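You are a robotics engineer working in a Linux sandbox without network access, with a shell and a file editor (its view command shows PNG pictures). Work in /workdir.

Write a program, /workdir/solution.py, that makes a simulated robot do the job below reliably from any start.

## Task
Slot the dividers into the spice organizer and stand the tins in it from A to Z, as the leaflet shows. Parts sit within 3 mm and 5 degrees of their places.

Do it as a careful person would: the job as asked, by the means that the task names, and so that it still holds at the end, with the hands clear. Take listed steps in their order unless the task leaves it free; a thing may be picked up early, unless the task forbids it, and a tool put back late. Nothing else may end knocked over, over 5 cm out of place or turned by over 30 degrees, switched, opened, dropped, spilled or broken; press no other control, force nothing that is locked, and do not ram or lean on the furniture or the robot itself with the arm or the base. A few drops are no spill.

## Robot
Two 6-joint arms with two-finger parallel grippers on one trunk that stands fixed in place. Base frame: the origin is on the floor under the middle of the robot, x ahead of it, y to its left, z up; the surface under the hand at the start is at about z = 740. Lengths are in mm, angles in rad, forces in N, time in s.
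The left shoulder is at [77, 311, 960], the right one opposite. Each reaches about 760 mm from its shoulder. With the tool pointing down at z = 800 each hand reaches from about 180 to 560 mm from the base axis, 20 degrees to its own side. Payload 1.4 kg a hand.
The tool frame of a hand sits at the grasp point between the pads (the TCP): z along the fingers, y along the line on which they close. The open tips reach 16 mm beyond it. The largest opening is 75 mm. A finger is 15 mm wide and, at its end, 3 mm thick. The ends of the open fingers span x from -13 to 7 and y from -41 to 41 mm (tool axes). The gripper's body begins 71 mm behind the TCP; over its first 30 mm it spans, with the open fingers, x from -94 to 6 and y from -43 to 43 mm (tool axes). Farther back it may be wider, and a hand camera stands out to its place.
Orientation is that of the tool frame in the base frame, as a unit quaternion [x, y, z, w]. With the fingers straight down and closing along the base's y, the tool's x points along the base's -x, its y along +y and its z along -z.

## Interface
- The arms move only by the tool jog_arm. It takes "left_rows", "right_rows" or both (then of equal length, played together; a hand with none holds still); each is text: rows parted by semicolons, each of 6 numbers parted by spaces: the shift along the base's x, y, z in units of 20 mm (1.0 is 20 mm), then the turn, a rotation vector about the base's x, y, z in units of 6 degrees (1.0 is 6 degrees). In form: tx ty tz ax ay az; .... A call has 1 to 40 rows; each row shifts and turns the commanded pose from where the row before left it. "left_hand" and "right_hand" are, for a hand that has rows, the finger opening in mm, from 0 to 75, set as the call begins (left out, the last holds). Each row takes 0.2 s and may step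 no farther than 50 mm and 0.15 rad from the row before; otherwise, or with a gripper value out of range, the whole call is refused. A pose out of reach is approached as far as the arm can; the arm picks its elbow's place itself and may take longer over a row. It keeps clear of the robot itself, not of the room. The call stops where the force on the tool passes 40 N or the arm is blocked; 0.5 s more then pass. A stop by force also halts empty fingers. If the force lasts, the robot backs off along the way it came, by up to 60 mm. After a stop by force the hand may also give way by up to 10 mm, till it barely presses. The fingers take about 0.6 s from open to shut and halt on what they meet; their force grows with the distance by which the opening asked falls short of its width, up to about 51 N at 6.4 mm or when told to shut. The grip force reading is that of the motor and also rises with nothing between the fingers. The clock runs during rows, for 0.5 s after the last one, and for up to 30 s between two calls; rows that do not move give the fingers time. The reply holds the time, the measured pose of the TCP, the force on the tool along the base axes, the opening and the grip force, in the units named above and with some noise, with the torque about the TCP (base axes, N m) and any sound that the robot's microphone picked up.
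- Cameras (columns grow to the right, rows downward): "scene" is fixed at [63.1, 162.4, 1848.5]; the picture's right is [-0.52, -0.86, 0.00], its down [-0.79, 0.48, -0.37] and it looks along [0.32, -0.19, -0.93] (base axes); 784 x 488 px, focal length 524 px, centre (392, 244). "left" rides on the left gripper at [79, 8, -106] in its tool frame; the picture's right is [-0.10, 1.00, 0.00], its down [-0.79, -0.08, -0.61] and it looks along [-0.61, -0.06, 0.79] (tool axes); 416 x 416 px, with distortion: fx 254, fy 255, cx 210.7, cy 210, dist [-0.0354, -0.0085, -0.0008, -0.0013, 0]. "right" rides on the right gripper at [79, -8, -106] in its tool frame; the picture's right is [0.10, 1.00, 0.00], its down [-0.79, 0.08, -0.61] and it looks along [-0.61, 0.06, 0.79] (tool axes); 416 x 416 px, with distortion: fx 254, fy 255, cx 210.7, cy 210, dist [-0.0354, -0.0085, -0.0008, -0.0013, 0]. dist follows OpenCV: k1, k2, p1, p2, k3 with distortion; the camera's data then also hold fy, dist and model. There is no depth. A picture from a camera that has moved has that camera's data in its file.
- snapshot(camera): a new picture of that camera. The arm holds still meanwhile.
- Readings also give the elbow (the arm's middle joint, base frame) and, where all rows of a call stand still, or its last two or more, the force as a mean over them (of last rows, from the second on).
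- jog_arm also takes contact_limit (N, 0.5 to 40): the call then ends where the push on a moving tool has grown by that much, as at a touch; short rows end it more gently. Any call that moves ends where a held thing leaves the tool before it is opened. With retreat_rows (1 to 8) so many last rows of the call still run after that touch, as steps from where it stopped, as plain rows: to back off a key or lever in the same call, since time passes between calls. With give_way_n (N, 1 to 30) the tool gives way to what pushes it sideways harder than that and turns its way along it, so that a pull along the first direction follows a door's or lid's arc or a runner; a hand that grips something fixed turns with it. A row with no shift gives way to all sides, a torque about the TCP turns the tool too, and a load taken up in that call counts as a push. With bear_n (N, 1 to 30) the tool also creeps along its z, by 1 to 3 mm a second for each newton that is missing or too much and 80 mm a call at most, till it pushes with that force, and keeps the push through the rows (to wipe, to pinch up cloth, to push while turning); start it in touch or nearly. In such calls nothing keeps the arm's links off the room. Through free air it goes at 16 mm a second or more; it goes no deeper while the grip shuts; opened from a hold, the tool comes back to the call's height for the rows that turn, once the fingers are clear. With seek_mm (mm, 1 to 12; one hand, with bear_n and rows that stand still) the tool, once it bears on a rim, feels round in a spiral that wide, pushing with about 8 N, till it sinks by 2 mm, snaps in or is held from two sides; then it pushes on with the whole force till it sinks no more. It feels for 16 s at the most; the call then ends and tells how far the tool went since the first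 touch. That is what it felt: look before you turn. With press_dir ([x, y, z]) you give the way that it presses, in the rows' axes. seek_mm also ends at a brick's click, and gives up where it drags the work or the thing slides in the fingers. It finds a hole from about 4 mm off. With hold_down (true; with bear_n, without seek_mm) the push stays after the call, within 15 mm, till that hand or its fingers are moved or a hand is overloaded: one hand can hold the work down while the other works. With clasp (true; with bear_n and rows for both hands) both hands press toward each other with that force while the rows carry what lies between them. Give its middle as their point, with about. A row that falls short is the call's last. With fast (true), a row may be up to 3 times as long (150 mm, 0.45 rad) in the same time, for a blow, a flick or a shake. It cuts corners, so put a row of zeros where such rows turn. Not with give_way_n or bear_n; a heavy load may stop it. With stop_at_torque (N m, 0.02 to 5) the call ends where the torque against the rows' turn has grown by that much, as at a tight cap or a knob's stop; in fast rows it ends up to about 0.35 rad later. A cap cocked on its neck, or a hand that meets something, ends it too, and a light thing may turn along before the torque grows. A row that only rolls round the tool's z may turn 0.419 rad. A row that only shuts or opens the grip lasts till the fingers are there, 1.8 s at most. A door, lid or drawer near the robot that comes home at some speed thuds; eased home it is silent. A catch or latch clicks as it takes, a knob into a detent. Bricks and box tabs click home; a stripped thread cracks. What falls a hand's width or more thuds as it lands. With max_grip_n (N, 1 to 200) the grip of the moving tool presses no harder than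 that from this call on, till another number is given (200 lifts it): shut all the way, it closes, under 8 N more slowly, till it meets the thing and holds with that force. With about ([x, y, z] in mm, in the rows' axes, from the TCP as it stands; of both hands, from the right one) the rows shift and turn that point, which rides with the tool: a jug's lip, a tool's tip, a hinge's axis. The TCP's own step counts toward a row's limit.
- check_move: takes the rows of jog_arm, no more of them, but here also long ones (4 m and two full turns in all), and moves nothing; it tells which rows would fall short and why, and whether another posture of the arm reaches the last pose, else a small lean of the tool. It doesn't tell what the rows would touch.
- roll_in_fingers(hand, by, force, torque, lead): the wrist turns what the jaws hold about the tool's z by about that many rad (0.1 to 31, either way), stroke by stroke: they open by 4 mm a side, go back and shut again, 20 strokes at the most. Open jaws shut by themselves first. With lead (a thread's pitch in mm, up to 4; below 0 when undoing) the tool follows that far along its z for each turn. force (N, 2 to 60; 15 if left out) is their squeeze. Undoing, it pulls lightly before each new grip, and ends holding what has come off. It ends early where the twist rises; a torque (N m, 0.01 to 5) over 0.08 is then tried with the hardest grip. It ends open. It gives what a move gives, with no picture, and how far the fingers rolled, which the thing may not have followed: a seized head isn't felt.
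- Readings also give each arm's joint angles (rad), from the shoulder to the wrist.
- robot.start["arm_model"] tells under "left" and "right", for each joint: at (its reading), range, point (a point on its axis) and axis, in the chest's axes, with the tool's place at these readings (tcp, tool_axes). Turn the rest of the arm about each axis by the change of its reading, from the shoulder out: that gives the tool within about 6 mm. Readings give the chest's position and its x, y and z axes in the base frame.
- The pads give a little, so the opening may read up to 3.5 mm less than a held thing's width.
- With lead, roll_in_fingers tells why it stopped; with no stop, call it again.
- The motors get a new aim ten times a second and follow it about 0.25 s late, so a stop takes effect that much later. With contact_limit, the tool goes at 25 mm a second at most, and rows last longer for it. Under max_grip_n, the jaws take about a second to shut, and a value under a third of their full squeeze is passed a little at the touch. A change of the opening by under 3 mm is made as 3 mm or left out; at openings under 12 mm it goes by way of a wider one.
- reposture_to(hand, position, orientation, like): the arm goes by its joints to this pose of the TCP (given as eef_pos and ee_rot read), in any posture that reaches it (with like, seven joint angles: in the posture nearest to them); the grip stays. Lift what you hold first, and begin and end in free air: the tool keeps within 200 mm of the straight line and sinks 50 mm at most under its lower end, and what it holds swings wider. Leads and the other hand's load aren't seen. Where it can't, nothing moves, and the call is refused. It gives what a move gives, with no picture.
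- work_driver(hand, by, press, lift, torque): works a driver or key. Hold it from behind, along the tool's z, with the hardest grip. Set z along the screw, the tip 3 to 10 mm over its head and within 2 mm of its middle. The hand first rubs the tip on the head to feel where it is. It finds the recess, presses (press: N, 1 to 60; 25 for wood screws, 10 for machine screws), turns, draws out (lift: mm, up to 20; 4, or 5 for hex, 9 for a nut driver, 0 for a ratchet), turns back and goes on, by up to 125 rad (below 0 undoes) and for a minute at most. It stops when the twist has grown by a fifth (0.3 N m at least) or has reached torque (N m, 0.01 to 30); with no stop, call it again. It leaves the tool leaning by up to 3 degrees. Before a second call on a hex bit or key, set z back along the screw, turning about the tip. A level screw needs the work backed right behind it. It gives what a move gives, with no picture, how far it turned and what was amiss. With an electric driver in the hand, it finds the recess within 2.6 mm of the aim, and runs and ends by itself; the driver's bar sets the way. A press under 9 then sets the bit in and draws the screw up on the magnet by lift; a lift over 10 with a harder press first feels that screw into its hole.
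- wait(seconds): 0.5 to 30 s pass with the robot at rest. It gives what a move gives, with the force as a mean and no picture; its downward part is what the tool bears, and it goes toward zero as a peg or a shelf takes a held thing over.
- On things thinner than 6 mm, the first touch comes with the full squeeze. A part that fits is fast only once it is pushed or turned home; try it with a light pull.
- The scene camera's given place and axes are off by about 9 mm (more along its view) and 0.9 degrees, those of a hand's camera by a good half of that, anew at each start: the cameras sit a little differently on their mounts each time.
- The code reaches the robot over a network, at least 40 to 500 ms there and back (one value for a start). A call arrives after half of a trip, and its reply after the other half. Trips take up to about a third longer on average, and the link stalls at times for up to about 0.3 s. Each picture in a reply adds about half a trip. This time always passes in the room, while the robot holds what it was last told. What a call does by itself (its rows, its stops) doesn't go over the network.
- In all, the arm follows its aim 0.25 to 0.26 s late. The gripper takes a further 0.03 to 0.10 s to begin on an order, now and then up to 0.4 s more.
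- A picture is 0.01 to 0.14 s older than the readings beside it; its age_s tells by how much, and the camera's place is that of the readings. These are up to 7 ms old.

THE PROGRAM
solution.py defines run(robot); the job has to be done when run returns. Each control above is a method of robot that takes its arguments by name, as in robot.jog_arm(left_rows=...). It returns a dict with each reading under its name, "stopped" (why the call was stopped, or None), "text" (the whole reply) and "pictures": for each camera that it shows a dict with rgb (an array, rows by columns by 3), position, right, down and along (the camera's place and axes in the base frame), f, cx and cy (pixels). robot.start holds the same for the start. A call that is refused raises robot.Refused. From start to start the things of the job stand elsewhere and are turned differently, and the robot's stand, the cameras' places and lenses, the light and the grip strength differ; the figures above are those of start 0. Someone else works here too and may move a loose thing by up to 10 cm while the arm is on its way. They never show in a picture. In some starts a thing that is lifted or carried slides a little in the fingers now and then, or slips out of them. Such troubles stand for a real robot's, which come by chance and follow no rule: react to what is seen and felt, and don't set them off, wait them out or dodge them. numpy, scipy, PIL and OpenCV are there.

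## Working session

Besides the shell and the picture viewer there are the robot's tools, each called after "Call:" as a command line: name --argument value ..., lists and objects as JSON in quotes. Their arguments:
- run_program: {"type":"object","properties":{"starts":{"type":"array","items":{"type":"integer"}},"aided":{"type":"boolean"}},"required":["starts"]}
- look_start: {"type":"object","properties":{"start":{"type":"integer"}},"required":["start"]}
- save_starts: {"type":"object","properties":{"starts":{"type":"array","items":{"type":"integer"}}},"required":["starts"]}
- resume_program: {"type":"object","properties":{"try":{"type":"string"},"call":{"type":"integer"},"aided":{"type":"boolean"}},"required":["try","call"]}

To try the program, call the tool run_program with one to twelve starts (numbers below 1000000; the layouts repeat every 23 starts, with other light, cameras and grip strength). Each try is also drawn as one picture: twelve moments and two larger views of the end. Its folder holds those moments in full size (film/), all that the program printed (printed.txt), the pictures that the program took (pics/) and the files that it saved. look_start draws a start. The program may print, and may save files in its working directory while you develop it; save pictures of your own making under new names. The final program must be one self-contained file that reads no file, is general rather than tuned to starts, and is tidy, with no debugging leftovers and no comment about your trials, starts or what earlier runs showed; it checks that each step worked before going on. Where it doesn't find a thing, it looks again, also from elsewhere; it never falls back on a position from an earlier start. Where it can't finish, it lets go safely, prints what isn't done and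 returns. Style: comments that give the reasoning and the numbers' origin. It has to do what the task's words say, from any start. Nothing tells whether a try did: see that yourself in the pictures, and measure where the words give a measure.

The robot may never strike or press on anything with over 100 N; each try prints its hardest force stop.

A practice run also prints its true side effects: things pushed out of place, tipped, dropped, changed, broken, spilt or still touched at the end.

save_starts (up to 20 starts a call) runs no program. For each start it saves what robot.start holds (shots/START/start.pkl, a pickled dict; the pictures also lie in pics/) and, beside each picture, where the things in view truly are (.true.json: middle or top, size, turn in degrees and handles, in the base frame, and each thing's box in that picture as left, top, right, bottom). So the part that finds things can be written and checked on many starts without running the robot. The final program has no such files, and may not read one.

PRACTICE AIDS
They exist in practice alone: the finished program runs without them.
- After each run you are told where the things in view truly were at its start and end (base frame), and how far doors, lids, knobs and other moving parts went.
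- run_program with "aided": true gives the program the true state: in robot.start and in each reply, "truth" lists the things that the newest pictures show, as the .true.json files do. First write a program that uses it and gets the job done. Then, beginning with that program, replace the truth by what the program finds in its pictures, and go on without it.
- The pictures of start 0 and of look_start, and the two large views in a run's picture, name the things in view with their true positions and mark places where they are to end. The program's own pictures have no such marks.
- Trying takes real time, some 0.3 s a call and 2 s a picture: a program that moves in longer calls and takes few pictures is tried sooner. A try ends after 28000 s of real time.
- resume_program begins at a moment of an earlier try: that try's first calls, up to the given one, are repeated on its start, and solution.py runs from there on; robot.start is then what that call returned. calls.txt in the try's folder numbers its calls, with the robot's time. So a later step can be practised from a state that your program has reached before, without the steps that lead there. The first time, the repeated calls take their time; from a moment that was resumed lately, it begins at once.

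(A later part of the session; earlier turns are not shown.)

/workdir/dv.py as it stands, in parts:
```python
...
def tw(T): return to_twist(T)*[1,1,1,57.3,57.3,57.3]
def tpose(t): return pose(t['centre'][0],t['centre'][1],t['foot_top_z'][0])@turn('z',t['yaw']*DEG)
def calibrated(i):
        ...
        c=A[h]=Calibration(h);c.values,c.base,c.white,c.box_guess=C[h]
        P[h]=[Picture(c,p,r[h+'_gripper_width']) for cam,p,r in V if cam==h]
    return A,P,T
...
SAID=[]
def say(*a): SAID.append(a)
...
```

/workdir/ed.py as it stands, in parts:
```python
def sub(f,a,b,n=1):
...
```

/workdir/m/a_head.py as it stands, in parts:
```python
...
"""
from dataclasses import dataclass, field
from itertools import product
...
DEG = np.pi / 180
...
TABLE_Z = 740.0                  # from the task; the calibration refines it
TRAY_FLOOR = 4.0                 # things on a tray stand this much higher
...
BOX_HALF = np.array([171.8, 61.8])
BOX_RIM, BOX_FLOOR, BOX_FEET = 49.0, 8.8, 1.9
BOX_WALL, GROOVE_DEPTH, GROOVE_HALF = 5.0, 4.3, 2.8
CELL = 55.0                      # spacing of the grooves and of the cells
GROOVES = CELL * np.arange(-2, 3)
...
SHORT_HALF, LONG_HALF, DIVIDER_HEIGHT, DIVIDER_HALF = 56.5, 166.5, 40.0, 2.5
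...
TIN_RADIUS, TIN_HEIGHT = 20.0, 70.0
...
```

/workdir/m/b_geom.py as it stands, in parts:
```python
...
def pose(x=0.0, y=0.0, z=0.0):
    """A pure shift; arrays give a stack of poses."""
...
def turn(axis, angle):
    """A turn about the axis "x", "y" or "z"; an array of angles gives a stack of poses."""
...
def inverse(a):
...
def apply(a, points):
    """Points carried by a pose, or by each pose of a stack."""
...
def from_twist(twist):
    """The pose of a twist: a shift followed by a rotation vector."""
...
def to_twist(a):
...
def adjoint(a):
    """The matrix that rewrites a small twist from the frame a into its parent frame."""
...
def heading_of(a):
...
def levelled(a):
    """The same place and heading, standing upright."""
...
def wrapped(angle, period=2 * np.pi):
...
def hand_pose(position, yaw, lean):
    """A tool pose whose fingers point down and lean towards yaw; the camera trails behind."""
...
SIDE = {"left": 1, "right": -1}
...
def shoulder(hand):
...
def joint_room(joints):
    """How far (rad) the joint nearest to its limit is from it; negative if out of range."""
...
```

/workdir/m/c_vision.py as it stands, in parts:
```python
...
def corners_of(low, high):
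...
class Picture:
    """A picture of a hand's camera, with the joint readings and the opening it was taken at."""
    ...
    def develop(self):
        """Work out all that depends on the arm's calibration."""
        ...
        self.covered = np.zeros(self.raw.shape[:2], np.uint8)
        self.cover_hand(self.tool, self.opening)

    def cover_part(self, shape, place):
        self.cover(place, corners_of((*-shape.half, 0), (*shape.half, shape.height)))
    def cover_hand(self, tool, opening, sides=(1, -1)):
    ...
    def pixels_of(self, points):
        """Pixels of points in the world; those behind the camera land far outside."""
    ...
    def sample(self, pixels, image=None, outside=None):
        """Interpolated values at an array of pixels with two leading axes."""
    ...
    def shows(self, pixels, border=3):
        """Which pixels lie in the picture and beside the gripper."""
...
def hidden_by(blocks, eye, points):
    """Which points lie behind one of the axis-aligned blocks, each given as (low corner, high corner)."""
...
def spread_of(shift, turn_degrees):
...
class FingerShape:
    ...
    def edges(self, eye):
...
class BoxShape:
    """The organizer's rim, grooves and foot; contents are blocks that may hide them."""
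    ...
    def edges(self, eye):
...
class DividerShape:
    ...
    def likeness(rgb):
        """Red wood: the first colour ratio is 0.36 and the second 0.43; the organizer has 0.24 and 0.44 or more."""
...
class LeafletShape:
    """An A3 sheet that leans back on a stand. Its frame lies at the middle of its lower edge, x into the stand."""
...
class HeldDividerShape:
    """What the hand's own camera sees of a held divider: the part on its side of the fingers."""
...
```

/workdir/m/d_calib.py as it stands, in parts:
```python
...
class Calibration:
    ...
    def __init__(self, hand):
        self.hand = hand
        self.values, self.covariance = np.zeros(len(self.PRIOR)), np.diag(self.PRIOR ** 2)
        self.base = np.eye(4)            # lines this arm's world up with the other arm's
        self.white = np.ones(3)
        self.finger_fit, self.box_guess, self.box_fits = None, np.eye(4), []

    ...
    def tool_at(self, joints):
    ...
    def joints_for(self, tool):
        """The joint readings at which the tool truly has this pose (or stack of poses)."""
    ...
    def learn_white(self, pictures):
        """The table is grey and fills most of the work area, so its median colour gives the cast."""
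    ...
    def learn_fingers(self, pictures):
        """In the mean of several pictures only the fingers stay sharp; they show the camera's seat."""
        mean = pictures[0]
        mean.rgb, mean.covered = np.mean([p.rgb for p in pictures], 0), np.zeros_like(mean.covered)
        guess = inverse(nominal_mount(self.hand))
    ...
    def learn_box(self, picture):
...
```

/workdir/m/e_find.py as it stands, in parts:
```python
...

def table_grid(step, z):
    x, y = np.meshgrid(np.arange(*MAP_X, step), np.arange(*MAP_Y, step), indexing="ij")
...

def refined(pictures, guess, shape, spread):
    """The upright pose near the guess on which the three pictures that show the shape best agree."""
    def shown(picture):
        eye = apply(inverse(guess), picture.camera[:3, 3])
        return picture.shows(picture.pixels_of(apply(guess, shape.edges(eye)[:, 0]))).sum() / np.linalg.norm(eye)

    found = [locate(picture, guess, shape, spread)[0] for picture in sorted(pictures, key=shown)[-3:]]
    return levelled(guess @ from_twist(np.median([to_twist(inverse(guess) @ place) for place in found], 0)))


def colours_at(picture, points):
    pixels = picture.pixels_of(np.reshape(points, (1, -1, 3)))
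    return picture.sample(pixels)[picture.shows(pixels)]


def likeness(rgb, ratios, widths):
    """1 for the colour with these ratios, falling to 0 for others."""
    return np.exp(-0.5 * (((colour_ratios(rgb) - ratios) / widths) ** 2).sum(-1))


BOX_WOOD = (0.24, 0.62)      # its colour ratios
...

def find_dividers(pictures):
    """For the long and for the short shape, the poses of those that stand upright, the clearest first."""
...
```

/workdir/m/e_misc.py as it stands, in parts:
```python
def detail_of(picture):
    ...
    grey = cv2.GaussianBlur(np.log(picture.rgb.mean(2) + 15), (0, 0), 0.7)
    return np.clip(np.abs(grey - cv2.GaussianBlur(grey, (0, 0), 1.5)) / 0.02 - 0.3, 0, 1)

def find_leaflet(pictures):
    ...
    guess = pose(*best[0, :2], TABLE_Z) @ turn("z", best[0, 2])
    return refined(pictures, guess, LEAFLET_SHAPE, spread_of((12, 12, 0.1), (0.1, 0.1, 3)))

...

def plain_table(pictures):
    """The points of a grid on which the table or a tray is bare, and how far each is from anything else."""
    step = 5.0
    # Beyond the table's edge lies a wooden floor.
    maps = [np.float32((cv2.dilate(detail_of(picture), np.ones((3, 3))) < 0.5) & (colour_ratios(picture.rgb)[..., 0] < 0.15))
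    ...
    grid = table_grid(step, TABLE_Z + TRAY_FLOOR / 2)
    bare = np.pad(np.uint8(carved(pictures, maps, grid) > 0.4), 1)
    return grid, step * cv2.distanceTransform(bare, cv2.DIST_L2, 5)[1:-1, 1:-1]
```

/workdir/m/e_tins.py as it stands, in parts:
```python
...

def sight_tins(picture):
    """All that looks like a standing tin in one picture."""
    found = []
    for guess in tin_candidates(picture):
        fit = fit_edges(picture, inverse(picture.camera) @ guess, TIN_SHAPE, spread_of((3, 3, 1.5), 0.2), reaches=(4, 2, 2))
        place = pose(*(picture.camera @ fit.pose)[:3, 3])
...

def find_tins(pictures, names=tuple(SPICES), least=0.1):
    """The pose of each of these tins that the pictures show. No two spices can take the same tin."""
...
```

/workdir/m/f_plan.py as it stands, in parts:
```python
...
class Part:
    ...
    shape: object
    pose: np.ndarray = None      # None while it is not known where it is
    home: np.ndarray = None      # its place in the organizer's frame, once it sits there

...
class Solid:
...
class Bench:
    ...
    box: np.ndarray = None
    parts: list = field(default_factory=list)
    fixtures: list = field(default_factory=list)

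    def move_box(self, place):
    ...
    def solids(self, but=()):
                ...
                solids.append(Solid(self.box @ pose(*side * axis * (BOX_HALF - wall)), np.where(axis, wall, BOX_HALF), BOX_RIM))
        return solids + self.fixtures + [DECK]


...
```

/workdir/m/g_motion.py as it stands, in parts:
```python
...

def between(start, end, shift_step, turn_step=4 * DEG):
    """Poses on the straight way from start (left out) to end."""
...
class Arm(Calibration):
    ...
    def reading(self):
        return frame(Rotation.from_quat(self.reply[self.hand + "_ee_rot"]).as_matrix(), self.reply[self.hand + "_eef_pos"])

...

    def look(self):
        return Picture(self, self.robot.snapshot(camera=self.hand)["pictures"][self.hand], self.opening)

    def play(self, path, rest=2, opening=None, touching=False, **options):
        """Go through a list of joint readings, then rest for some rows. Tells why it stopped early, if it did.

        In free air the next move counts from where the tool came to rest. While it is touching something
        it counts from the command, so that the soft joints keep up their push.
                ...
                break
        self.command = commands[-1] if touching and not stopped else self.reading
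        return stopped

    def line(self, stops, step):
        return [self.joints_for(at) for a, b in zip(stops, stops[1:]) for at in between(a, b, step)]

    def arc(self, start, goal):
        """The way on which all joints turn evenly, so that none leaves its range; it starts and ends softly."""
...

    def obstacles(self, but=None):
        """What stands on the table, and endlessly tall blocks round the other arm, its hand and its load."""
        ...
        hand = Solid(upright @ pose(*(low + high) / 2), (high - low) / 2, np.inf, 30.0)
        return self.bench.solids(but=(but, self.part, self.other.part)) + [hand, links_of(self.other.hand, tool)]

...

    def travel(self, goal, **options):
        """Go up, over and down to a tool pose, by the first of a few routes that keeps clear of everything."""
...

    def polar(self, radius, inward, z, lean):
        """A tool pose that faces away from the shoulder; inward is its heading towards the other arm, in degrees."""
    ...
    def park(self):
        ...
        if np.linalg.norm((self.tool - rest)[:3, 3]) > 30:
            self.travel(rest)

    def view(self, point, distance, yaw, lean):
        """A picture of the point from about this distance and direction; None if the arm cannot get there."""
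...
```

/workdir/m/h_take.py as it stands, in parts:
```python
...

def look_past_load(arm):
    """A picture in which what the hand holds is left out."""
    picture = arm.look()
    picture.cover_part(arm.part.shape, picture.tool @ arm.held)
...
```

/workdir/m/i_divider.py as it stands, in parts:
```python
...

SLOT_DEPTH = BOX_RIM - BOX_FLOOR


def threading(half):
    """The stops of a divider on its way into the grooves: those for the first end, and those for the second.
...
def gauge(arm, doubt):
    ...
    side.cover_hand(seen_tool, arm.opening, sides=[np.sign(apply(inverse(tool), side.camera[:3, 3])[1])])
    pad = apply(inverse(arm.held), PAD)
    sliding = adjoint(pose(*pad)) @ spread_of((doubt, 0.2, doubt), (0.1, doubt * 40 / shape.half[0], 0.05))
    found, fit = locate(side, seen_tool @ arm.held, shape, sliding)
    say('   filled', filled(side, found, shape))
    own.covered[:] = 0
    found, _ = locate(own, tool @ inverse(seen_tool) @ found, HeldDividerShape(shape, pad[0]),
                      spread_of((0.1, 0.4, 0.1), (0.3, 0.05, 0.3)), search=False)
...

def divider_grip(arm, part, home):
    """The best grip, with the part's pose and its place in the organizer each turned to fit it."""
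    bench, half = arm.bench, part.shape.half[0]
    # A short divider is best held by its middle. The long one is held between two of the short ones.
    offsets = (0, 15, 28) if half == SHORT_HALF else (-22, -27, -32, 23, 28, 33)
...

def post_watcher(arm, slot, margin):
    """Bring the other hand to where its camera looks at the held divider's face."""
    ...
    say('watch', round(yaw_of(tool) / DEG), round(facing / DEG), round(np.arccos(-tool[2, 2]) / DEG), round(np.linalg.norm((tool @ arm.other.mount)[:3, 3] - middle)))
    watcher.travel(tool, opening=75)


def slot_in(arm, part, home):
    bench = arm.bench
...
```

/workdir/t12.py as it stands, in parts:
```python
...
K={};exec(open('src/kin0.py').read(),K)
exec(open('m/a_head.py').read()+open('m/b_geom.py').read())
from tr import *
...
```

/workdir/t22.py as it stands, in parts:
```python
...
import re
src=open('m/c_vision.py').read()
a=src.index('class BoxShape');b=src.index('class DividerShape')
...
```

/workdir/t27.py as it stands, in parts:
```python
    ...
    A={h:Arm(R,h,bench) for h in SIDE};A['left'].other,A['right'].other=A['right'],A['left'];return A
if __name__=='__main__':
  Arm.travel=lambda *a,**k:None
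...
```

```bash
cd /workdir && cp -r m m_old2 && python3 - <<'E'
from ed import sub
# ---- finding
sub('m/e_find.py','''def refined(pictures, guess, shape, spread):
    """The upright pose near the guess on which the three pictures that show the shape best agree."""
    def shown(picture):
        eye = apply(inverse(guess), picture.camera[:3, 3])
        return picture.shows(picture.pixels_of(apply(guess, shape.edges(eye)[:, 0]))).sum() / np.linalg.norm(eye)

    found = [locate(picture, guess, shape, spread)[0] for picture in sorted(pictures, key=shown)[-3:]]
    return levelled(guess @ from_twist(np.median([to_twist(inverse(guess) @ place) for place in found], 0)))
''','''def refined(pictures, guess, shape, spread):
    """The upright pose near the guess on which the three pictures that show it best agree, and how well it fits."""
    def shown(picture):
        eye = apply(inverse(guess), picture.camera[:3, 3])
        return picture.shows(picture.pixels_of(apply(guess, shape.edges(eye)[:, 0]))).sum() / np.linalg.norm(eye)

    found = [locate(picture, guess, shape, spread) for picture in sorted(pictures, key=shown)[-3:]]
    twist = np.median([to_twist(inverse(guess) @ place) for place, _ in found], 0)
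    return levelled(guess @ from_twist(twist)), np.median([fit.share for _, fit in found])


def apart(a, b):
    """The distance between two poses, seen from above."""
    return np.linalg.norm(a[..., :2, 3] - b[..., :2, 3], axis=-1)


def within(place, half, points):
    """Which points lie over the rectangle with these half sides round the pose."""
    return (np.abs(apply(inverse(place), points)[..., :2]) < half).all(-1)
''')
s=open('m/e_find.py').read()
s=s[:s.index('def find_dividers')]+'''def find_dividers(pictures, box):
    """The loose dividers that stand upright: for each shape a list of poses, each with a vote from 0 to 1."""
    step, foot = 2.5, TABLE_Z + TRAY_FLOOR
    maps = [SHORT_SHAPE.likeness(picture.rgb).astype(np.float32) for picture in pictures]
    # Only where a divider stands is there red wood at every height.
    grids = [table_grid(step, foot + z) for z in (14, 26, 38)]
    wood = np.sqrt(np.prod([carved(pictures, maps, grid) for grid in grids], 0)) * ~within(box, BOX_HALF, grids[0])
    found = {}
    for shape, most in ((LONG_SHAPE, 2), (SHORT_SHAPE, len(GROOVES) + 2)):
        score, headings = bar_scores(wood, step, shape.half[0], DIVIDER_HALF, 10.0)
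        found[shape] = []
        while len(found[shape]) < most and score.max() > 0.1:
            at = np.unravel_index(score.argmax(), score.shape)
            guess = pose(*grids[0][at][:2], foot) @ turn("z", headings[at])
            place, share = refined(pictures, guess, shape, spread_of((4, 2, 1), (0.1, 0.1, 1.5)))
            found[shape].append((place, score[at] * np.clip((share - 0.15) / 0.2, 0, 1)))
            say('  bar', round(score[at], 2), round(share, 2), place[:3, 3], round(heading_of(place) / DEG))
            near = within(guess, shape.half + [15, 14], grids[0])
            score[near] = wood[near] = 0
    return found
'''
open('m/e_find.py','w').write(s)
sub('m/e_misc.py','''    return np.clip(np.abs(grey - cv2.GaussianBlur(grey, (0, 0), 1.5)) / 0.02 - 0.3, 0, 1)''',
'''    detail = np.abs(grey - cv2.GaussianBlur(grey, (0, 0), 1.5))
    grain = np.median(detail[picture.covered == 0])
    return np.clip(detail / max(0.02, 6 * grain) - 0.3, 0, 1)''')
sub('m/e_misc.py','spread_of((12, 12, 0.1), (0.1, 0.1, 3)))','spread_of((12, 12, 0.1), (0.1, 0.1, 3)))[0]')
sub('m/e_misc.py','''    bare = np.pad(np.uint8(carved(pictures, maps, grid) > 0.4), 1)''','''    bare = np.pad(cv2.medianBlur(np.uint8(carved(pictures, maps, grid) > 0.4), 3), 1)''')
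s=open('m/e_tins.py').read()
s=s[:s.index('def find_tins')].rstrip()+'\n'
s=s.replace('''def sight_tins(picture):
    """All that looks like a standing tin in one picture."""
    found = []
    for guess in tin_candidates(picture):
''','''def sight_tins(picture, leaflet):
    """All that looks like a standing tin in one picture, except the tins that are printed on the leaflet."""
    found, to_sheet = [], inverse(leaflet @ LeafletShape.LEAN)
    sheet = (0, -LeafletShape.HALF, 0), (1, LeafletShape.HALF, LeafletShape.HEIGHT)
    for guess in tin_candidates(picture):
        if hidden_by([sheet], apply(to_sheet, picture.camera[:3, 3]), apply(to_sheet @ guess, [(0, 0, 10)]))[0]:
            continue
''')
open('m/e_tins.py','w').write(s)
# ---- bench
sub('m/f_plan.py','''    pose: np.ndarray = None      # None while it is not known where it is
''','''    pose: np.ndarray = None      # where it was last seen or put
    lost: bool = True            # whether it has to be looked for
''')
sub('m/f_plan.py','''    parts: list = field(default_factory=list)
    fixtures: list = field(default_factory=list)
''','''    leaflet: np.ndarray = None
    parts: list = field(default_factory=list)
    bare: tuple = None           # what plain_table found
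''')
sub('m/f_plan.py','''        return solids + self.fixtures + [DECK]
''','''        if self.leaflet is not None:         # with its stand behind it, and 8 mm to spare all round
            solids.append(Solid(self.leaflet @ LeafletShape.LEAN @ pose(30), np.array([38, LeafletShape.HALF + 8]),
                                LeafletShape.HEIGHT + 8))
        return solids + [DECK]
''')
# ---- motion
sub('m/g_motion.py','''def between(''','''class BoxMoved(Trouble):
    """The organizer is not where it was."""


def between(''')
sub('m/g_motion.py','''        self.command = commands[-1] if touching and not stopped else self.reading
        return stopped
''','''        self.command = commands[-1] if touching and not stopped else self.reading
        if self.part is not None and ("left the tool" in (stopped or "") or self.opening < self.part.shape.half[1] / 2.5):
            part, self.part = self.part, None
            part.pose, part.lost = pose(z=TABLE_Z - (self.tool @ self.held)[2, 3]) @ levelled(self.tool @ self.held), True
            raise Trouble(f"the {part.name} slipped out of the fingers")
        return stopped
''')
s=open('m/g_motion.py').read()
a=s.index('    def travel(');b=s.index('    def polar(')
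s=s[:a]+'''    def route(self, goal):
        """A way up, over and down to a tool pose, and its smallest gap: the first of a few that keeps well clear."""
        start, solids, best = self.aim, self.obstacles(), ([], -np.inf)
        for extra, radius in ((0, None), (25, None), (50, None), (0, 440), (0, 360), (0, 280)):
            stops = [self.raised(start, extra), self.raised(goal, extra)]
            if radius:
                stops[1:1] = self.drawn_in(start, radius), self.drawn_in(goal, radius)
            if joint_room(self.joints_for(np.array(stops[1:]))).min() < 0 or np.isnan(self.joints_for(stops[0])).any():
                continue
            over = [joints for a, b in zip(stops, stops[1:]) for joints in self.arc(a, b)]
            gap = arm_clearance(self.hand, np.array([self.tool_at(joints) for joints in over]), self.spheres(), solids).min()
            if gap > best[1]:
                best = self.line([start, stops[0]], 20) + over + self.line([stops[-1], goal], 15), gap
            if gap > 14:
                break
        return best

    def travel(self, goal, make_way=True, **options):
        """Go to a tool pose through free air; the other arm makes way if need be."""
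        path, gap = self.route(goal)
        if gap < 14 and make_way and self.other.part is None:
            self.other.park()
            path, gap = self.route(goal)
        if gap < 2:
            raise Trouble(f"there is no free way for the {self.hand} arm")
        stopped = self.play(path, rest=3, **options)
        if stopped:
            raise Trouble(f"the {self.hand} arm was stopped on its way: {stopped}")

    def rise(self):
        """Go straight up until hand and load are above all tins."""
        self.slide(self.raised(self.aim), step=12)

'''+s[b:]
s=s.replace('            self.travel(rest)','            self.travel(rest, make_way=False)')
s=s[:s.index('    def view(')]+'''    def view(self, point, distance, aside, lean):
        """A picture of the point from about this distance, aside and lean (degrees); None if it is out of reach."""
        outward = np.arctan2(*(point - shoulder(self.hand))[1::-1])
        tool = viewpoint(self, point, distance, outward + aside * DEG, lean * DEG, self.bench.solids(but=[self.part]))
        if tool is None:
            return None
        self.travel(tool, opening=None if self.part else 75)
        return self.look()
'''
s=s.replace('''    def look(self):
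        return Picture(self, self.robot.snapshot(camera=self.hand)["pictures"][self.hand], self.opening)
''','''    def look(self):
        """A new picture, in which what the hand holds is left out."""
        picture = Picture(self, self.robot.snapshot(camera=self.hand)["pictures"][self.hand], self.opening)
        if self.part is not None:
            picture.cover_part(self.part.shape, picture.tool @ self.held)
        return picture
''')
s=s.replace("def obstacles(self, but=None):","def obstacles(self):").replace("but=(but, self.part, self.other.part)","but=(self.part, self.other.part)")
open('m/g_motion.py','w').write(s)
E
cat > m/h_survey.py <<'E'


# ---------------------------------------------------------------- looking over the table

# Tool poses (radius, heading inward, height, lean) that are safe before anything is known, and whose
# pictures together show an arm's half of the table.
SWEEP = ((190, -30, 1000, 0), (190, 30, 1000, 0), (330, 28, 1020, 10), (430, 22, 1020, 25),
         (430, -2, 1020, 25), (430, -26, 1020, 25), (330, -22, 1020, 10))
# Views of the organizer (distance, aside, lean) that bend every joint differently.
CLOSE_VIEWS = ((240, -50, 0), (260, 50, 0), (240, 0, 30), (230, 70, 25), (240, -60, 20))


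def calibrate(arm):
    """Sweep over the table, then look closely at the organizer. Returns the pictures."""
    arm.forget()
    arm.other.park()
    pictures = []
    for view in SWEEP:
        arm.travel(arm.polar(*view), opening=75)
        pictures.append(arm.look())
    arm.learn_white(pictures)
    arm.learn_fingers(pictures)
    guesses = [guess_box(picture.develop()) for picture in pictures]
    order = sorted(range(len(pictures)), key=lambda k: -guesses[k][0])
    clear = [k for k in order if guesses[k][0] > 130]        # about a fifth of what a whole organizer scores
    if not clear:
        raise Trouble(f"the {arm.hand} hand does not see the organizer")
    arm.box_guess = guesses[clear[0]][1]
    for k in clear:
        arm.learn_box(pictures[k])
    agreeing = 0
    for view in CLOSE_VIEWS:
        picture = arm.view(arm.box[:3, 3] + [0, 0, 40], *view)
        if picture is not None:
            agreeing += arm.learn_box(picture)
            pictures.append(picture)
    say('CAL', arm.hand, agreeing, [round(f.share, 2) for _, f in arm.box_fits], arm.values[:6] / DEG, arm.values[16])
    if agreeing < len(pictures) - len(SWEEP) - 1 or agreeing < 3:
        raise Trouble(f"the {arm.hand} hand's pictures of the organizer do not agree")
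    return pictures


def line_up(left, right):
    """Shift each arm's world so that both have the organizer at one place, and return that place."""
    shift, angle = (right.box - left.box)[:3, 3], wrapped(heading_of(right.box) - heading_of(left.box), np.pi)
    say('LINEUP', shift, angle / DEG)
    if np.linalg.norm(shift) > 40 or abs(angle) > 6 * DEG:       # more than the joints' offsets can explain
        raise Trouble("the organizer was moved between the two arms' looks")
    box = pose(*shift / 2) @ left.box @ turn("z", angle / 2)
    for arm in (left, right):
        arm.base = box @ turn("z", np.pi * np.round((heading_of(arm.box) - heading_of(box)) / np.pi)) @ inverse(arm.box)
    return box


def assign(parts, places, votes):
    """Give the places that were found to the parts that match them best. Votes has a row for each place.

    A part most likely stands where it stood; it takes good evidence to move one that nobody misses.
    """
    trust = [3 if part.pose is not None and apart(part.pose, place) < 16 else 1 if part.lost else 0.4
             for place in places for part in parts]
    scores = np.reshape(np.ravel(votes) * trust, (len(places), len(parts)))
    for at, which in zip(*linear_sum_assignment(-scores)):
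        if scores[at, which] > 0.1:
            if parts[which].lost or apart(parts[which].pose, places[at]) > 8: say('  SEEN', parts[which].name, places[at][:3, 3], 'vote', round(np.reshape(votes, scores.shape)[at, which], 2), 'other', np.delete(np.reshape(votes, scores.shape)[at], which).max(initial=0).round(2), '' if parts[which].pose is None else round(apart(parts[which].pose, places[at])))
            parts[which].pose, parts[which].lost = places[at], False


def notice_tins(bench, pictures):
    """Bring the places of the loose tins that these pictures show up to date."""
    tins = [part for part in bench.parts if part.shape is TIN_SHAPE]
    loose = [k for k, tin in enumerate(tins) if tin.home is None]
    sightings = [seen for seen in merged(pictures, [sight_tins(picture, bench.leaflet) for picture in pictures])
                 if all(tin.home is None or apart(tin.pose, seen.pose) > 25 for tin in tins)]
    assign([tins[k] for k in loose], [seen.pose for seen in sightings], [seen.votes[loose] for seen in sightings])


def notice_dividers(bench, pictures):
    for shape, found in find_dividers(pictures, bench.box).items():
        loose = [part for part in bench.parts if part.shape is shape and part.home is None]
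        assign(loose, [place for place, _ in found], [[vote] * len(loose) for _, vote in found])


def nearest_arm(arms, point):
    return min(arms, key=lambda arm: np.linalg.norm(point - shoulder(arm.hand)))


def look_around(arms, point):
    """Pictures of a place from three sides."""
    pictures = [nearest_arm(arms, point).view(point, 300, aside, 10) for aside in (55, 0, -55)]
    return [picture for picture in pictures if picture is not None]


def survey(arms, bench):
    """Calibrate both arms and find all things."""
    bench.box = None
    pictures = [picture for arm in arms for picture in calibrate(arm)]
    box = line_up(*arms)
    pictures = [picture.develop() for picture in pictures]
    bench.move_box(plate_side(pictures, box))
    bench.leaflet, bench.bare = find_leaflet(pictures), plain_table(pictures)
    notice_tins(bench, pictures)
    notice_dividers(bench, pictures)
    # The short dividers stand close behind each other and hide one another from most sides.
    shorts = [part.pose[:3, 3] for part in bench.parts if part.shape is SHORT_SHAPE and not part.lost]
    if shorts:
        closer = look_around(arms, np.median(shorts, 0) + [0, 0, DIVIDER_HEIGHT / 2])
        for part in bench.parts:
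            if part.shape is not TIN_SHAPE:
                part.pose, part.lost = None, True
        notice_dividers(bench, pictures + closer)


def search(arms, bench, part):
    """Look for a part where it was last seen, then all over the table."""
    notice = notice_tins if part.shape is TIN_SHAPE else notice_dividers
    last = (bench.box if part.pose is None else part.pose)[:3, 3] * [1, 1, 0] + [0, 0, TABLE_Z + 30]
    pictures = [] if part.pose is None else look_around(arms, last)
    if pictures:
        notice(bench, pictures)
    points = np.array(list(product((310, 470, 630), range(-620, 480, 155), [TABLE_Z + 30])))
    for point in sorted(points, key=lambda point: np.linalg.norm(point - last)):
        if not part.lost:
            return
        picture = nearest_arm(arms, point).view(point, 280, 0, 15)
        if picture is not None:
            pictures.append(picture)
            notice(bench, [picture] if part.shape is TIN_SHAPE else pictures)
    if part.lost:
        raise Trouble(f"the {part.name} is nowhere to be seen")


def box_shape(bench):
    """The organizer with what sits in it."""
    contents = []
    for part in bench.parts:
        if part.home is not None:
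            square = pose(*part.home[:3, 3]) if part.shape is TIN_SHAPE else part.home
            corners = apply(square, corners_of((*-part.shape.half, 0), (*part.shape.half, part.shape.height)))
            contents.append((corners.min(0), corners.max(0)))
    return BoxShape(contents)


def locate_box(picture, bench, shift=3.0):
    """The organizer's pose as this picture has it, small tilts included: they make up for the arm's errors."""
    box, fit = locate(picture, bench.box, box_shape(bench), spread_of((shift, shift, 2), (0.5, 0.5, shift / 4)))
    if fit.share < 0.2 or fit.support < 30:
        raise BoxMoved("the organizer is not where it was")
    return box


def find_box_again(arms, bench):
    """Look for the organizer after somebody has moved it. It is taken not to have been turned round."""
    arm = next((arm for arm in arms if arm.part is not None), nearest_arm(arms, bench.box[:3, 3]))
    for aside in (0, 40, -40):
        picture = arm.view(bench.box[:3, 3], 400, aside, 0)
        guess = None if picture is None else guess_box(picture)[1]
        if guess is None:
            continue
        guess = guess @ turn("z", np.pi * np.round((heading_of(bench.box) - heading_of(guess)) / np.pi))
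        box, fit = locate(picture, guess, box_shape(bench), spread_of((8, 8, 2), (0.5, 0.5, 3)))
        if fit.share > 0.3:
            return bench.move_box(box)
    raise Trouble("the organizer is nowhere to be seen")
E
rm m/h_take.py; cat > m/i_take.py <<'E'


# ---------------------------------------------------------------- taking a part and letting it go

PAD = np.array([-3.0, 0.0, 6.0])         # the middle of a finger's pad in the tool frame


def grip_at(x, z, lean):
    """The tool's pose in a part's frame that puts the pads' middle at this point, with the camera on the +x side."""
    return hand_pose([x, 0, z], np.pi, lean * DEG) @ pose(*-PAD)


def filled(picture, place, shape):
    """The share of a divider's inside that has its colour."""
    pixels = picture.pixels_of(apply(place, shape.core))[None]
    shown = picture.shows(pixels)
    return shape.likeness(picture.sample(pixels))[shown].sum() / (shown.sum() + 1)


def sight(picture, part, doubt):
    """Correct the pose of the part that is to be taken; doubt is how far off it may be."""
    round_one = part.shape is TIN_SHAPE
    spread = spread_of((doubt, doubt, 2), (0.4, 0.4, 0.01 if round_one else doubt / 2))
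    found, fit = locate(picture, part.pose, part.shape, spread, search=doubt > 2)
    if not round_one: say('   filled', filled(picture, found, part.shape))
    if fit.share < 0.25 or not (round_one or filled(picture, found, part.shape) > 0.4):
        part.lost = True
        raise Trouble(f"the {part.name} is not where it was")
    part.pose = levelled(found)


def check_room(arm, part, picture, tool):
    """Make sure that no tin has been put where the hand is about to go."""
    notice_tins(arm.bench, [picture])
    if clearance(tool, arm.spheres(), arm.bench.solids(but=[part])) < -2:
        raise Trouble(f"something stands in the way of the {part.name}")


def take(arm, part, place, grip, opening):
    """Grasp a standing part and lift it. The place is its pose, turned so that the grip fits it."""
    arm.travel(arm.raised(place @ grip), opening=opening)
    picture = arm.look()
    part.home, part.lost = None, part.shape is TIN_SHAPE        # a tin has to be recognised once more
    check_room(arm, part, picture, place @ grip)
    if part.lost or apart(part.pose, place) > 12:
        raise Trouble(f"the {part.name} is not where it was")
    part.pose = pose(*(part.pose - place)[:3, 3]) @ place
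    sight(picture, part, 2 if part.shape is TIN_SHAPE else 4.5)
    arm.slide(pose(z=35) @ part.pose @ grip, rest=0)
    if arm.slide(part.pose @ grip, step=8, rest=3) == "out of reach":
        # The robot keeps the hand off its own deck; the open jaws leave room to stand a little aside.
        arm.slide(pose(x=4) @ arm.aim, pose(x=4) @ part.pose @ grip, step=8, rest=3)
    sight(arm.look(), part, 2)
    seen = to_twist(inverse(part.pose) @ arm.tool @ inverse(grip))
    say('  at grasp', seen * [1, 1, 1, 57.3, 57.3, 57.3])
    arm.grip(0)
    if abs(arm.opening - 2 * part.shape.half[1] + 1) > 3:
        arm.grip(opening)
        part.lost = True
        raise Trouble(f"the fingers missed the {part.name}")
    # The jaws centre the part and turn it square; the rest stays as it was seen.
    arm.part, arm.held = part, inverse(from_twist(seen * [1, 0, 1, 0, 1, 0]) @ grip)
    arm.slide(pose(z=14) @ arm.aim, step=3, rest=0, touching=True)
    arm.rise()


def touch_down(arm, place, deepest):
    """Lower the held part until the tool stays behind its command by more than friction explains."""
    for depth in np.arange(1, deepest + 1, 2):
        arm.slide(place @ pose(z=-depth) @ inverse(arm.held), step=2, touching=True)
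        if (arm.tool - arm.aim)[2, 3] > 3:
            break
    say('  down', depth, (arm.tool - arm.aim)[:3, 3], tw(inverse(place) @ arm.tool @ arm.held))


def let_go(arm, opening, home=None):
    """Take the push off, open, and rise out of the way."""
    arm.slide(arm.tool, step=3, rest=0)
    part, arm.part = arm.part, None
    part.pose, part.home = levelled(arm.tool @ arm.held), home
    arm.grip(opening)
    arm.rise()


def sliding(arm, doubt):
    """The spread of a part's pose in the fingers: it can only slide and turn between the pads."""
    pad = pose(*apply(inverse(arm.held), PAD))
    if arm.part.shape is TIN_SHAPE:
        return adjoint(pad) @ spread_of((doubt, 0.5, doubt), (0.5, doubt, 0.01))
    return adjoint(pad) @ spread_of((doubt, 0.2, doubt), (0.1, doubt * 40 / arm.part.shape.half[0], 0.05))


def gauge_tin(arm, doubt):
    """Measure how the tin sits in the fingers. Returns the picture, with the tin left out."""
    picture = arm.look().develop()
    found, _ = locate(picture, picture.tool @ arm.held, TIN_SHAPE, sliding(arm, doubt), search=doubt > 1)
    arm.held = inverse(picture.tool) @ found
    picture.cover_part(TIN_SHAPE, found)
    return picture


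def set_down(arm, spot, opening):
    """Stand the held part on a bare spot, from which it can be taken with another grip or hand."""
    arm.travel(arm.raised(spot @ inverse(arm.held)))
    picture = gauge_tin(arm, 3) if arm.part.shape is TIN_SHAPE else arm.look()
    check_room(arm, arm.part, picture, spot @ inverse(arm.held))
    arm.slide(*[pose(z=z) @ spot @ inverse(arm.held) for z in (60, 12)])
    arm.slide(pose(z=6) @ spot @ inverse(arm.held), step=3)
    touch_down(arm, pose(z=4) @ spot, 18)        # the spot may be on the table or on a tray
    let_go(arm, opening)


# ---------------------------------------------------------------- standing the tins in

def tin_offset(picture, bench, tin):
    """Where the picture has a tin that stands in the organizer: its pose in the organizer's frame, or None."""
    box = locate_box(picture, bench)
    found, fit = locate(picture, box @ tin.home, TIN_SHAPE, spread_of((2.5, 2.5, 0.3), (0.1, 0.1, 0.01)))
    return inverse(box) @ found if fit.share > 0.2 else None


def stand_in(arm, home, opening):
    """Stand the held tin in its cell, and see where it has come to stand."""
    bench, tin = arm.bench, arm.part
    arm.travel(arm.raised(bench.box @ home @ inverse(arm.held)))
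    box = locate_box(gauge_tin(arm, 3), bench)
    bench.move_box(box)
    arm.slide(box @ home @ pose(z=SLOT_DEPTH + 30) @ inverse(arm.held))
    arm.slide(box @ home @ pose(z=7) @ inverse(arm.held), step=8)
    box, _ = locate(gauge_tin(arm, 1), box, box_shape(bench), spread_of(1, 0.2), search=False)
    say('  low', tw(inverse(box @ home) @ arm.tool @ arm.held))
    arm.settle(box @ home @ pose(z=4) @ inverse(arm.held), step=3)
    touch_down(arm, box @ home, 7)
    let_go(arm, opening, home)
    seen = tin_offset(arm.look(), bench, tin)
    say('RESULT', tin.name, None if seen is None else (seen - home)[:3, 3])
    if seen is None:
        tin.home, tin.lost = None, True
        raise Trouble(f"the {tin.name} does not stand in its cell")
    tin.home = seen
    bench.move_box(bench.box)
E
mv m/i_divider.py m/j_divider.py; python3 - <<'E'
from ed import sub
f='m/j_divider.py'
sub(f,'''SLOT_DEPTH = BOX_RIM - BOX_FLOOR


''','')
sub('m/a_head.py','''CELL = 55.0 ''','''SLOT_DEPTH = BOX_RIM - BOX_FLOOR
CELL = 55.0 ''')
sub(f,'look_past_load(arm)','arm.look()')
sub(f,'''    pad = apply(inverse(arm.held), PAD)
    sliding = adjoint(pose(*pad)) @ spread_of((doubt, 0.2, doubt), (0.1, doubt * 40 / shape.half[0], 0.05))
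    found, fit = locate(side, seen_tool @ arm.held, shape, sliding)
''','''    found, fit = locate(side, seen_tool @ arm.held, shape, sliding(arm, doubt))
''')
sub(f,'HeldDividerShape(shape, pad[0])','HeldDividerShape(shape, apply(inverse(arm.held), PAD)[0])')
s=open(f).read()
a=s.index('def divider_grip');b=s.index('def post_watcher');s=s[:a]+s[b:]
s=s[:s.index('def slot_in')]+'''def slot_in(arm, home, opening):
    """Thread the held divider into its grooves and let it go."""
    bench = arm.bench
    arm.travel(bench.box @ home @ pose(z=SLOT_DEPTH + 18) @ inverse(arm.held))
    for attempt in range(4):
        if attempt % 2 == 0:
            post_watcher(arm, bench.box @ home, 25 + 5 * attempt)
        ok = thread(arm, home)
        say('RESULT', arm.part.name, attempt, ok)
        if ok:
            corners_in(arm, gauge(arm, 1.5) @ home)
            let_go(arm, opening, home)
            return bench.move_box(bench.box)
    raise Trouble(f"the {arm.part.name} does not go in")
'''
s=s.replace("watcher.travel(tool, opening=75)","watcher.travel(tool, make_way=False, opening=75)")
open(f,'w').write(s)
sub('m/c_vision.py','''        self.cover_hand(self.tool, self.opening)
''','''        self.cover_hand(self.tool, self.opening)
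        return self
''')
sub('m/d_calib.py','''        self.hand = hand
        self.values''','''        self.hand = hand
        self.forget()

    def forget(self):
        self.values''')
sub('m/d_calib.py','''        mean = pictures[0]
        mean.rgb, mean.covered = np.mean([p.rgb for p in pictures], 0), np.zeros_like(mean.covered)''','''        mean = copy(pictures[0])
        mean.rgb, mean.covered = np.mean([p.develop().rgb for p in pictures], 0), np.zeros_like(mean.covered)''')
sub('m/a_head.py','from dataclasses','from copy import copy\nfrom dataclasses')
E
cat > m/k_main.py <<'E'


# ---------------------------------------------------------------- choosing hand, grip and way

@dataclass
class Handling:
    """How one kind of part is held."""
    grips: np.ndarray            # tool poses in the part's frame
    costs: np.ndarray            # how awkward each grip is in itself
    yaws: np.ndarray             # the turns about its upright that leave it the same
    wide: float                  # the opening in the open
    narrow: float                # the opening in the organizer
    moves: list                  # the poses through which it goes on its way in, from its place


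def divider_handling(shape, offsets):
    offsets, leans = np.array(list(product(offsets, range(0, 46, 5)))).T
    moves = [over_slot(shape.half[0], stop) for stops in threading(shape.half[0]) for stop in stops]
    return Handling(np.array([grip_at(x, 25, lean) for x, lean in zip(offsets, leans)]),
                    np.abs(offsets) / 10 + ((leans - 10) / 25) ** 2, np.array([0, np.pi]), 20, 14, moves)


def tin_handling():
    """The pads go 12 mm below the lid, so that the tips stay above the dividers. Leaning reaches farther."""
    offsets, leans = np.array([(0, lean) for lean in range(0, 71, 5)] + [(4, 65), (4, 70)]).T
    return Handling(np.array([grip_at(x, TIN_HEIGHT - 12, lean) for x, lean in zip(offsets, leans)]),
                    offsets / 2 + (leans / 35) ** 2, np.arange(0, 360, 7.5) * DEG, 56, 48, [pose(z=95)])


# A short divider is best held by its middle. The long one is held between two of the short ones.
HANDLING = {SHORT_SHAPE: divider_handling(SHORT_SHAPE, (0, 15, 28)),
            LONG_SHAPE: divider_handling(LONG_SHAPE, (-22, -27, -32, 23, 28, 33)), TIN_SHAPE: tin_handling()}
RELAY_COST = 6.0                 # for setting a part down on the way


def bare_spots(bench, part, most=16):
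    """Places between the arms on which the part could stand clear of all else."""
    grid, room = bench.bare
    things = np.array([other.pose[:2, 3] for other in bench.parts if other.pose is not None] + [bench.box[:2, 3]])
    along = np.linspace(-1, 1, 9)[:, None] * [part.shape.half[0] - part.shape.half[1], 0, 0]
    points = grid[::3, ::3][(room[::3, ::3] > 20) & (grid[::3, ::3, 0] > min(things[:, 0].min(), 300))]
    spots, solids, needed = [], bench.solids(but=[part]), part.shape.half[1] + 10
    for point in sorted(points, key=lambda point: max(np.linalg.norm(point - shoulder(hand)) for hand in SIDE)):
        if len(spots) < most and all(apart(pose(*point), spot) > 40 for spot in spots):
            for heading in np.arange(0, 180, 180 if part.shape is TIN_SHAPE else 30) * DEG:
                foot = apply(pose(*point) @ turn("z", heading), along)
                cells = np.clip(np.rint((foot - grid[0, 0])[:, :2] / BARE_STEP).astype(int), 0, np.array(room.shape) - 1)
                if min(room[tuple(cells.T)].min(), *(solid.distance(foot).min() - 12 for solid in solids)) > needed:
                    spots.append(pose(*point) @ turn("z", heading))
    return spots


@dataclass
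class Move:
    cost: float
    arm: Arm
    grip: np.ndarray
    start: np.ndarray            # the part's pose, turned so that the grip fits it
    goal: np.ndarray             # the same where it is to stand next
    final: bool = True           # whether that is in the organizer


def plan(arms, bench, part, home):
    """The cheapest next move: straight to the part's place, or first to a spot from which it gets there."""
    how, solids = HANDLING[part.shape], bench.solids(but=[part])

    def costs_at(place, moves=()):
        opening = how.narrow if within(bench.box, BOX_HALF, place[:3, 3]) else how.wide
        return [grip_costs(arm, place, how.yaws, how.grips, opening, solids, moves) for arm in arms]

    def cheapest(taking, placing):
        costs = [first + then + how.costs for (first, _), (then, _) in zip(taking, placing)]
        k, grip = np.unravel_index(np.argmin(costs), np.shape(costs))
        return Move(costs[k][grip], arms[k], how.grips[grip], taking[k][1][grip], placing[k][1][grip])

    taking, placing = costs_at(part.pose), costs_at(bench.box @ home, how.moves)
    for arm, (costs, _) in zip(arms, taking):
        if any(holder.part is part for holder in arms):          # then hand and grip are given
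            costs[:] = np.inf
        if arm.part is part:
            costs[np.argmin([np.linalg.norm(to_twist(arm.held @ grip) * [1, 1, 1, 99, 99, 99]) for grip in how.grips])] = 0
    best = cheapest(taking, placing)
    for spot in bare_spots(bench, part) if best.cost > RELAY_COST + 2 else ():
        there = costs_at(spot)
        move = cheapest(taking, there)
        move.cost, move.final = move.cost + RELAY_COST + cheapest(there, placing).cost, False
        best = min(best, move, key=lambda option: option.cost)
    if not np.isfinite(best.cost):
        raise Trouble(f"neither arm can bring the {part.name} to its place")
    say('PLAN', part.name, best.arm.hand, 'lean', round(np.arccos(-best.grip[2, 2]) / DEG), 'x', apply(best.grip, PAD)[0].round(), 'cost', round(best.cost, 1), best.final or best.goal[:2, 3], part.pose[:2, 3])
    return best


# ---------------------------------------------------------------- the job

TOLERANCE = 2.2                  # of the task's 3 mm; the rest is left for the error of measuring


def is_placed(part, home):
    return part.home is not None and apart(part.home, home) < TOLERANCE


def bring(arms, bench, part, home):
    """Bring a part to its place in the organizer. After any trouble, look again and choose anew."""
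    how, box_moved = HANDLING[part.shape], False
    for _ in range(10):
        try:
            if box_moved:
                find_box_again(arms, bench)
            if part.lost:
                search(arms, bench, part)
            box_moved, move = False, plan(arms, bench, part, home)
            if move.arm.part is None:
                inside = within(bench.box, BOX_HALF, part.pose[:3, 3])
                take(move.arm, part, move.start, move.grip, how.narrow if inside else how.wide)
            if move.final:
                put = stand_in if part.shape is TIN_SHAPE else slot_in
                put(move.arm, inverse(bench.box) @ move.goal, how.narrow)
            else:
                set_down(move.arm, move.goal, how.wide)
            if is_placed(part, home):
                return
        except Trouble as trouble:
            print(f"{trouble}; looking again")
            say('TROUBLE', trouble)
            box_moved = isinstance(trouble, BoxMoved)
            for arm in arms:
                arm.rise()
    raise Trouble(f"the {part.name} could not be brought to its place")


def steps_of(bench):
    """Each part with its place in the organizer's frame, in the leaflet's order."""
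    shorts = [part for part in bench.parts if part.shape is SHORT_SHAPE]
    shorts.sort(key=lambda part: np.inf if part.lost else part.pose[0, 3])
    grooves = [pose(x, 0, BOX_FLOOR) @ turn("z", np.pi / 2) for x in GROOVES]
    grooves.sort(key=lambda home: -(bench.box @ home)[1, 3])
    # Seen from the name plate, A to G fill the back row and M to T the front row, from left to right.
    cells = [pose(CELL * column, CELL * row, BOX_FLOOR) for row in (0.5, -0.5) for column in np.arange(-2.5, 3)]
    return list(zip(shorts + bench.parts[len(shorts):], grooves + [pose(z=BOX_FLOOR)] + cells))


def set_up(robot):
    bench = Bench()
    bench.parts = ([Part("short divider", SHORT_SHAPE) for _ in GROOVES] + [Part("long divider", LONG_SHAPE)]
                   + [Part(f"{spice} tin", TIN_SHAPE) for spice in SPICES])
    arms = [Arm(robot, hand, bench) for hand in SIDE]
    arms[0].other, arms[1].other = arms[1], arms[0]
    return arms, bench


def run(robot):
    arms, bench = set_up(robot)
    survey(arms, bench)
    for part, home in steps_of(bench):
        checkpoint(arms, part.name)
        bring(arms, bench, part, home)
    for arm in arms:
        arm.park()
E
python3 - <<'E'
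from ed import sub
sub('m/e_misc.py','''def plain_table(pictures):''','''BARE_STEP = 5.0


def plain_table(pictures):''')
sub('m/e_misc.py','''    step = 5.0
''','')
sub('m/e_misc.py','table_grid(step,','table_grid(BARE_STEP,')
sub('m/e_misc.py','return grid, step *','return grid, BARE_STEP *')
E
cat > t40.py <<'E'
from dv import *
from t27 import arms_for,put
from multiprocessing import Pool
def one(i):
    A,P,T=calibrated(i);P=P['left']+P['right'];t0=time.time();SAID.clear()
    class R:
        start={h+'_ee_rot':[0,1,0,0] for h in SIDE}|{h+'_eef_pos':[260,460*SIDE[h],970] for h in SIDE}|{h+'_gripper_width':75 for h in SIDE}
    arms,bench=set_up(R);bench.move_box(tpose(T[0]))
    bench.leaflet,bench.bare=find_leaflet(P),plain_table(P)
    notice_tins(bench,P);notice_dividers(bench,P);t1=time.time()-t0
    miss=[]
    sh=[t for t in T if 'short' in t['name']]
    for p in bench.parts:
        c=[t for t in T if t['name']==p.name]
        if c and (p.lost or min(apart(p.pose,tpose(t)) for t in c)>8): miss.append(p.name[:5]+('?' if p.lost else '!%d'%min(apart(p.pose,tpose(t)) for t in c)))
    for p in bench.parts:
        c=[t for t in T if t['name']==p.name]
        if 'short' in p.name: c=sh[bench.parts.index(p):]
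        if c: p.pose,p.lost=tpose(c[0]),False
    out=[];t0=time.time()
    for part,home in steps_of(bench):
        s=''
        for k in range(3):
            try: m=plan(arms,bench,part,home)
            except Trouble as e: s+='NONE';break
            s+=f"{m.arm.hand[0]}{np.arccos(-m.grip[2,2])/DEG:.0f}/{m.cost:.0f}";part.pose=m.goal
            if m.final: break
            s+='>'
        part.home=home;bench.move_box(bench.box);out.append(s)
    g,d=bench.bare;m=cv2.cvtColor(np.clip((d>0)*90+(d>30)*160,0,255).astype(np.uint8),cv2.COLOR_GRAY2BGR)[::-1,::-1].copy()
    return f'{i%23} {t1:.0f}s {time.time()-t0:.0f}s {miss} '+' '.join(out),m
if __name__=='__main__':
    R=Pool(2).map(one,range(23,46));print('\n'.join(r[0] for r in R));grid([r[1] for r in R],5)
E
time python3 t40.py
```

```text
0 9s 2s ['short?', 'anise!12', 'orega?', 'peppe!28'] r5/1 r5/1 r5/1 r5/1 r5/1 r10/4 l55/4 l45/3 r15/2 l20/2 r20/2 l5/1 r15/2 r15/2 l40/3 l45/4 l20/2 r30/3
1 8s 2s [] r10/1 r10/1 r10/1 r5/1 r10/1 r10/4 r25/2 r20/2 r20/2 r40/2 r25/2 r5/2 l55/4 r20/2 l25/2 l35/3 l40/4 r20/2
2 11s 4s [] r25/2 r10/1 r10/1 r5/1 r5/1 r20/4 l25/2 r30/2 r20/2 l35/3 r35/2 l60/5 l10/2 r30/2 r35/3 l25/2 l30/3 r40/3
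3 9s 2s [] r0/8>l20/1 r30/3 r20/1 r15/1 r10/1 r30/5 l35/2 r40/2 r40/3 l45/4 r20/2 r20/2 l20/2 r35/2 l25/2 l30/3 r20/2 l45/4
4 9s 2s ['short?'] r10/1 r10/1 r5/1 r5/1 r5/1 r10/4 l40/3 r25/2 r10/2 l20/2 r30/2 l10/2 r0/1 r25/2 r30/3 l55/4 l20/2 l30/2
5 9s 3s [] r5/1 r5/1 r5/1 r5/1 r10/1 r10/4 l35/2 l5/1 r10/2 l20/2 r15/2 l45/4 l0/1 r10/2 l15/2 l20/2 l35/3 l45/4
6 8s 3s ['short!60', 'ginge!21', 'peppe!17'] r5/1 r5/1 r5/1 r5/1 r5/1 r10/4 l5/1 r20/2 r5/1 l15/2 r0/1 l35/3 l0/1 r20/2 l0/2 l20/2 r10/2 l30/2
7 8s 5s [] r10/1 r5/1 r5/1 r5/1 r5/1 r10/4 r15/2 r10/2 r10/2 r35/2 r5/2 l5/8>r5/2 r10/2 r10/2 r10/2 l45/4 r40/3 r45/3
8 9s 3s [] r15/1 r10/1 r10/1 r5/1 r10/1 r10/4 l15/2 r20/2 r20/2 l35/3 r20/2 r5/2 r25/2 r20/2 l20/2 l40/3 l35/3 r30/2
9 8s 3s ['short?'] r10/1 r5/1 r5/1 r5/1 r5/1 r10/4 l10/2 l15/2 r10/2 l30/2 r10/2 l45/4 l5/1 r20/2 l20/2 l20/2 l30/2 l40/3
10 8s 3s [] r5/2 r0/1 r5/1 r5/1 r5/1 r10/4 r30/2 l30/2 r30/2 l30/2 r5/1 r5/1 l15/2 r10/2 l20/2 l20/2 l20/2 l20/2
11 8s 3s [] r5/1 r5/1 r5/1 r5/1 r5/1 r10/4 l20/2 r30/2 r0/1 r35/2 r25/2 r25/2 r5/1 r20/2 l30/2 l45/4 r40/3 r10/2
12 9s 3s [] r5/1 r5/1 r5/1 r5/1 r5/1 r10/4 r50/4 l45/4 r0/1 r20/2 r30/3 r0/1 l60/5 r20/2 l40/2 r10/2 l20/2 r10/2
13 8s 3s [] r30/3 r20/1 r10/1 r10/1 r5/1 r20/4 l10/2 l5/1 l15/2 l15/2 r25/2 l25/2 l0/1 r30/2 l0/2 l10/2 l20/2 l20/2
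14 9s 4s [] r30/7 r25/2 r15/1 r10/1 r10/1 r30/5 l20/2 l20/2 r30/2 l35/3 NONE r20/2 l50/6 r30/2 l20/2 l30/2 l30/3 l40/3
15 9s 6s [] r10/1 r10/1 r10/1 r10/1 r10/1 r5/4 r40/2 r10/2 r15/2 l20/2 r10/2 l5/1 l5/8>r15/2 r15/2 r15/2 l25/2 l20/2 l10/2
16 9s 2s ['short?', 'anise!9'] r10/1 r10/1 r5/1 r5/1 r10/1 r20/4 l45/3 l40/3 r40/2 r50/3 r20/2 r55/4 l25/2 r50/3 r35/2 l35/3 l45/4 r40/3
17 9s 4s [] r15/1 r10/1 r10/1 r10/1 r10/1 r20/5 l30/2 l40/3 r60/5 r40/2 r30/2 l25/8>r15/2 l50/3 r30/2 r20/2 l45/4 r10/2 r40/4
18 8s 5s ['short?', 'fenne!8'] r10/1 r10/1 r5/1 r5/1 r10/1 r20/4 l55/4 l50/3 r35/3 l40/3 r55/5 l40/3 r15/2 r35/3 r20/2 l50/4 l65/12>r15/2 l55/4
19 10s 2s [] r25/2 r15/1 r10/1 r10/1 r10/1 r20/4 l40/3 r10/2 r30/3 l20/2 r25/2 l10/2 l50/6 r50/4 l35/3 l30/2 l20/2 r50/5
20 7s 2s [] r5/1 r5/1 r5/1 r5/1 r5/1 r10/4 r10/1 l25/2 r10/2 r25/2 r0/1 r15/2 l20/2 r20/2 l30/2 r25/2 r45/3 r50/4
21 8s 2s [] r30/2 r20/1 r10/1 r10/1 r10/1 r20/5 l25/2 l45/4 r30/2 l35/3 r45/3 r20/2 l10/2 l20/2 l20/2 l25/2 l35/3 l45/4
22 8s 2s [] r10/1 r10/1 r10/1 r5/1 r5/1 r10/4 r40/2 r20/2 r35/2 r45/3 r10/2 r45/3 r20/2 r25/2 l30/2 l35/3 r20/2 l55/7
real	2m20.032s
user	3m52.105s
sys	0m10.250s
```

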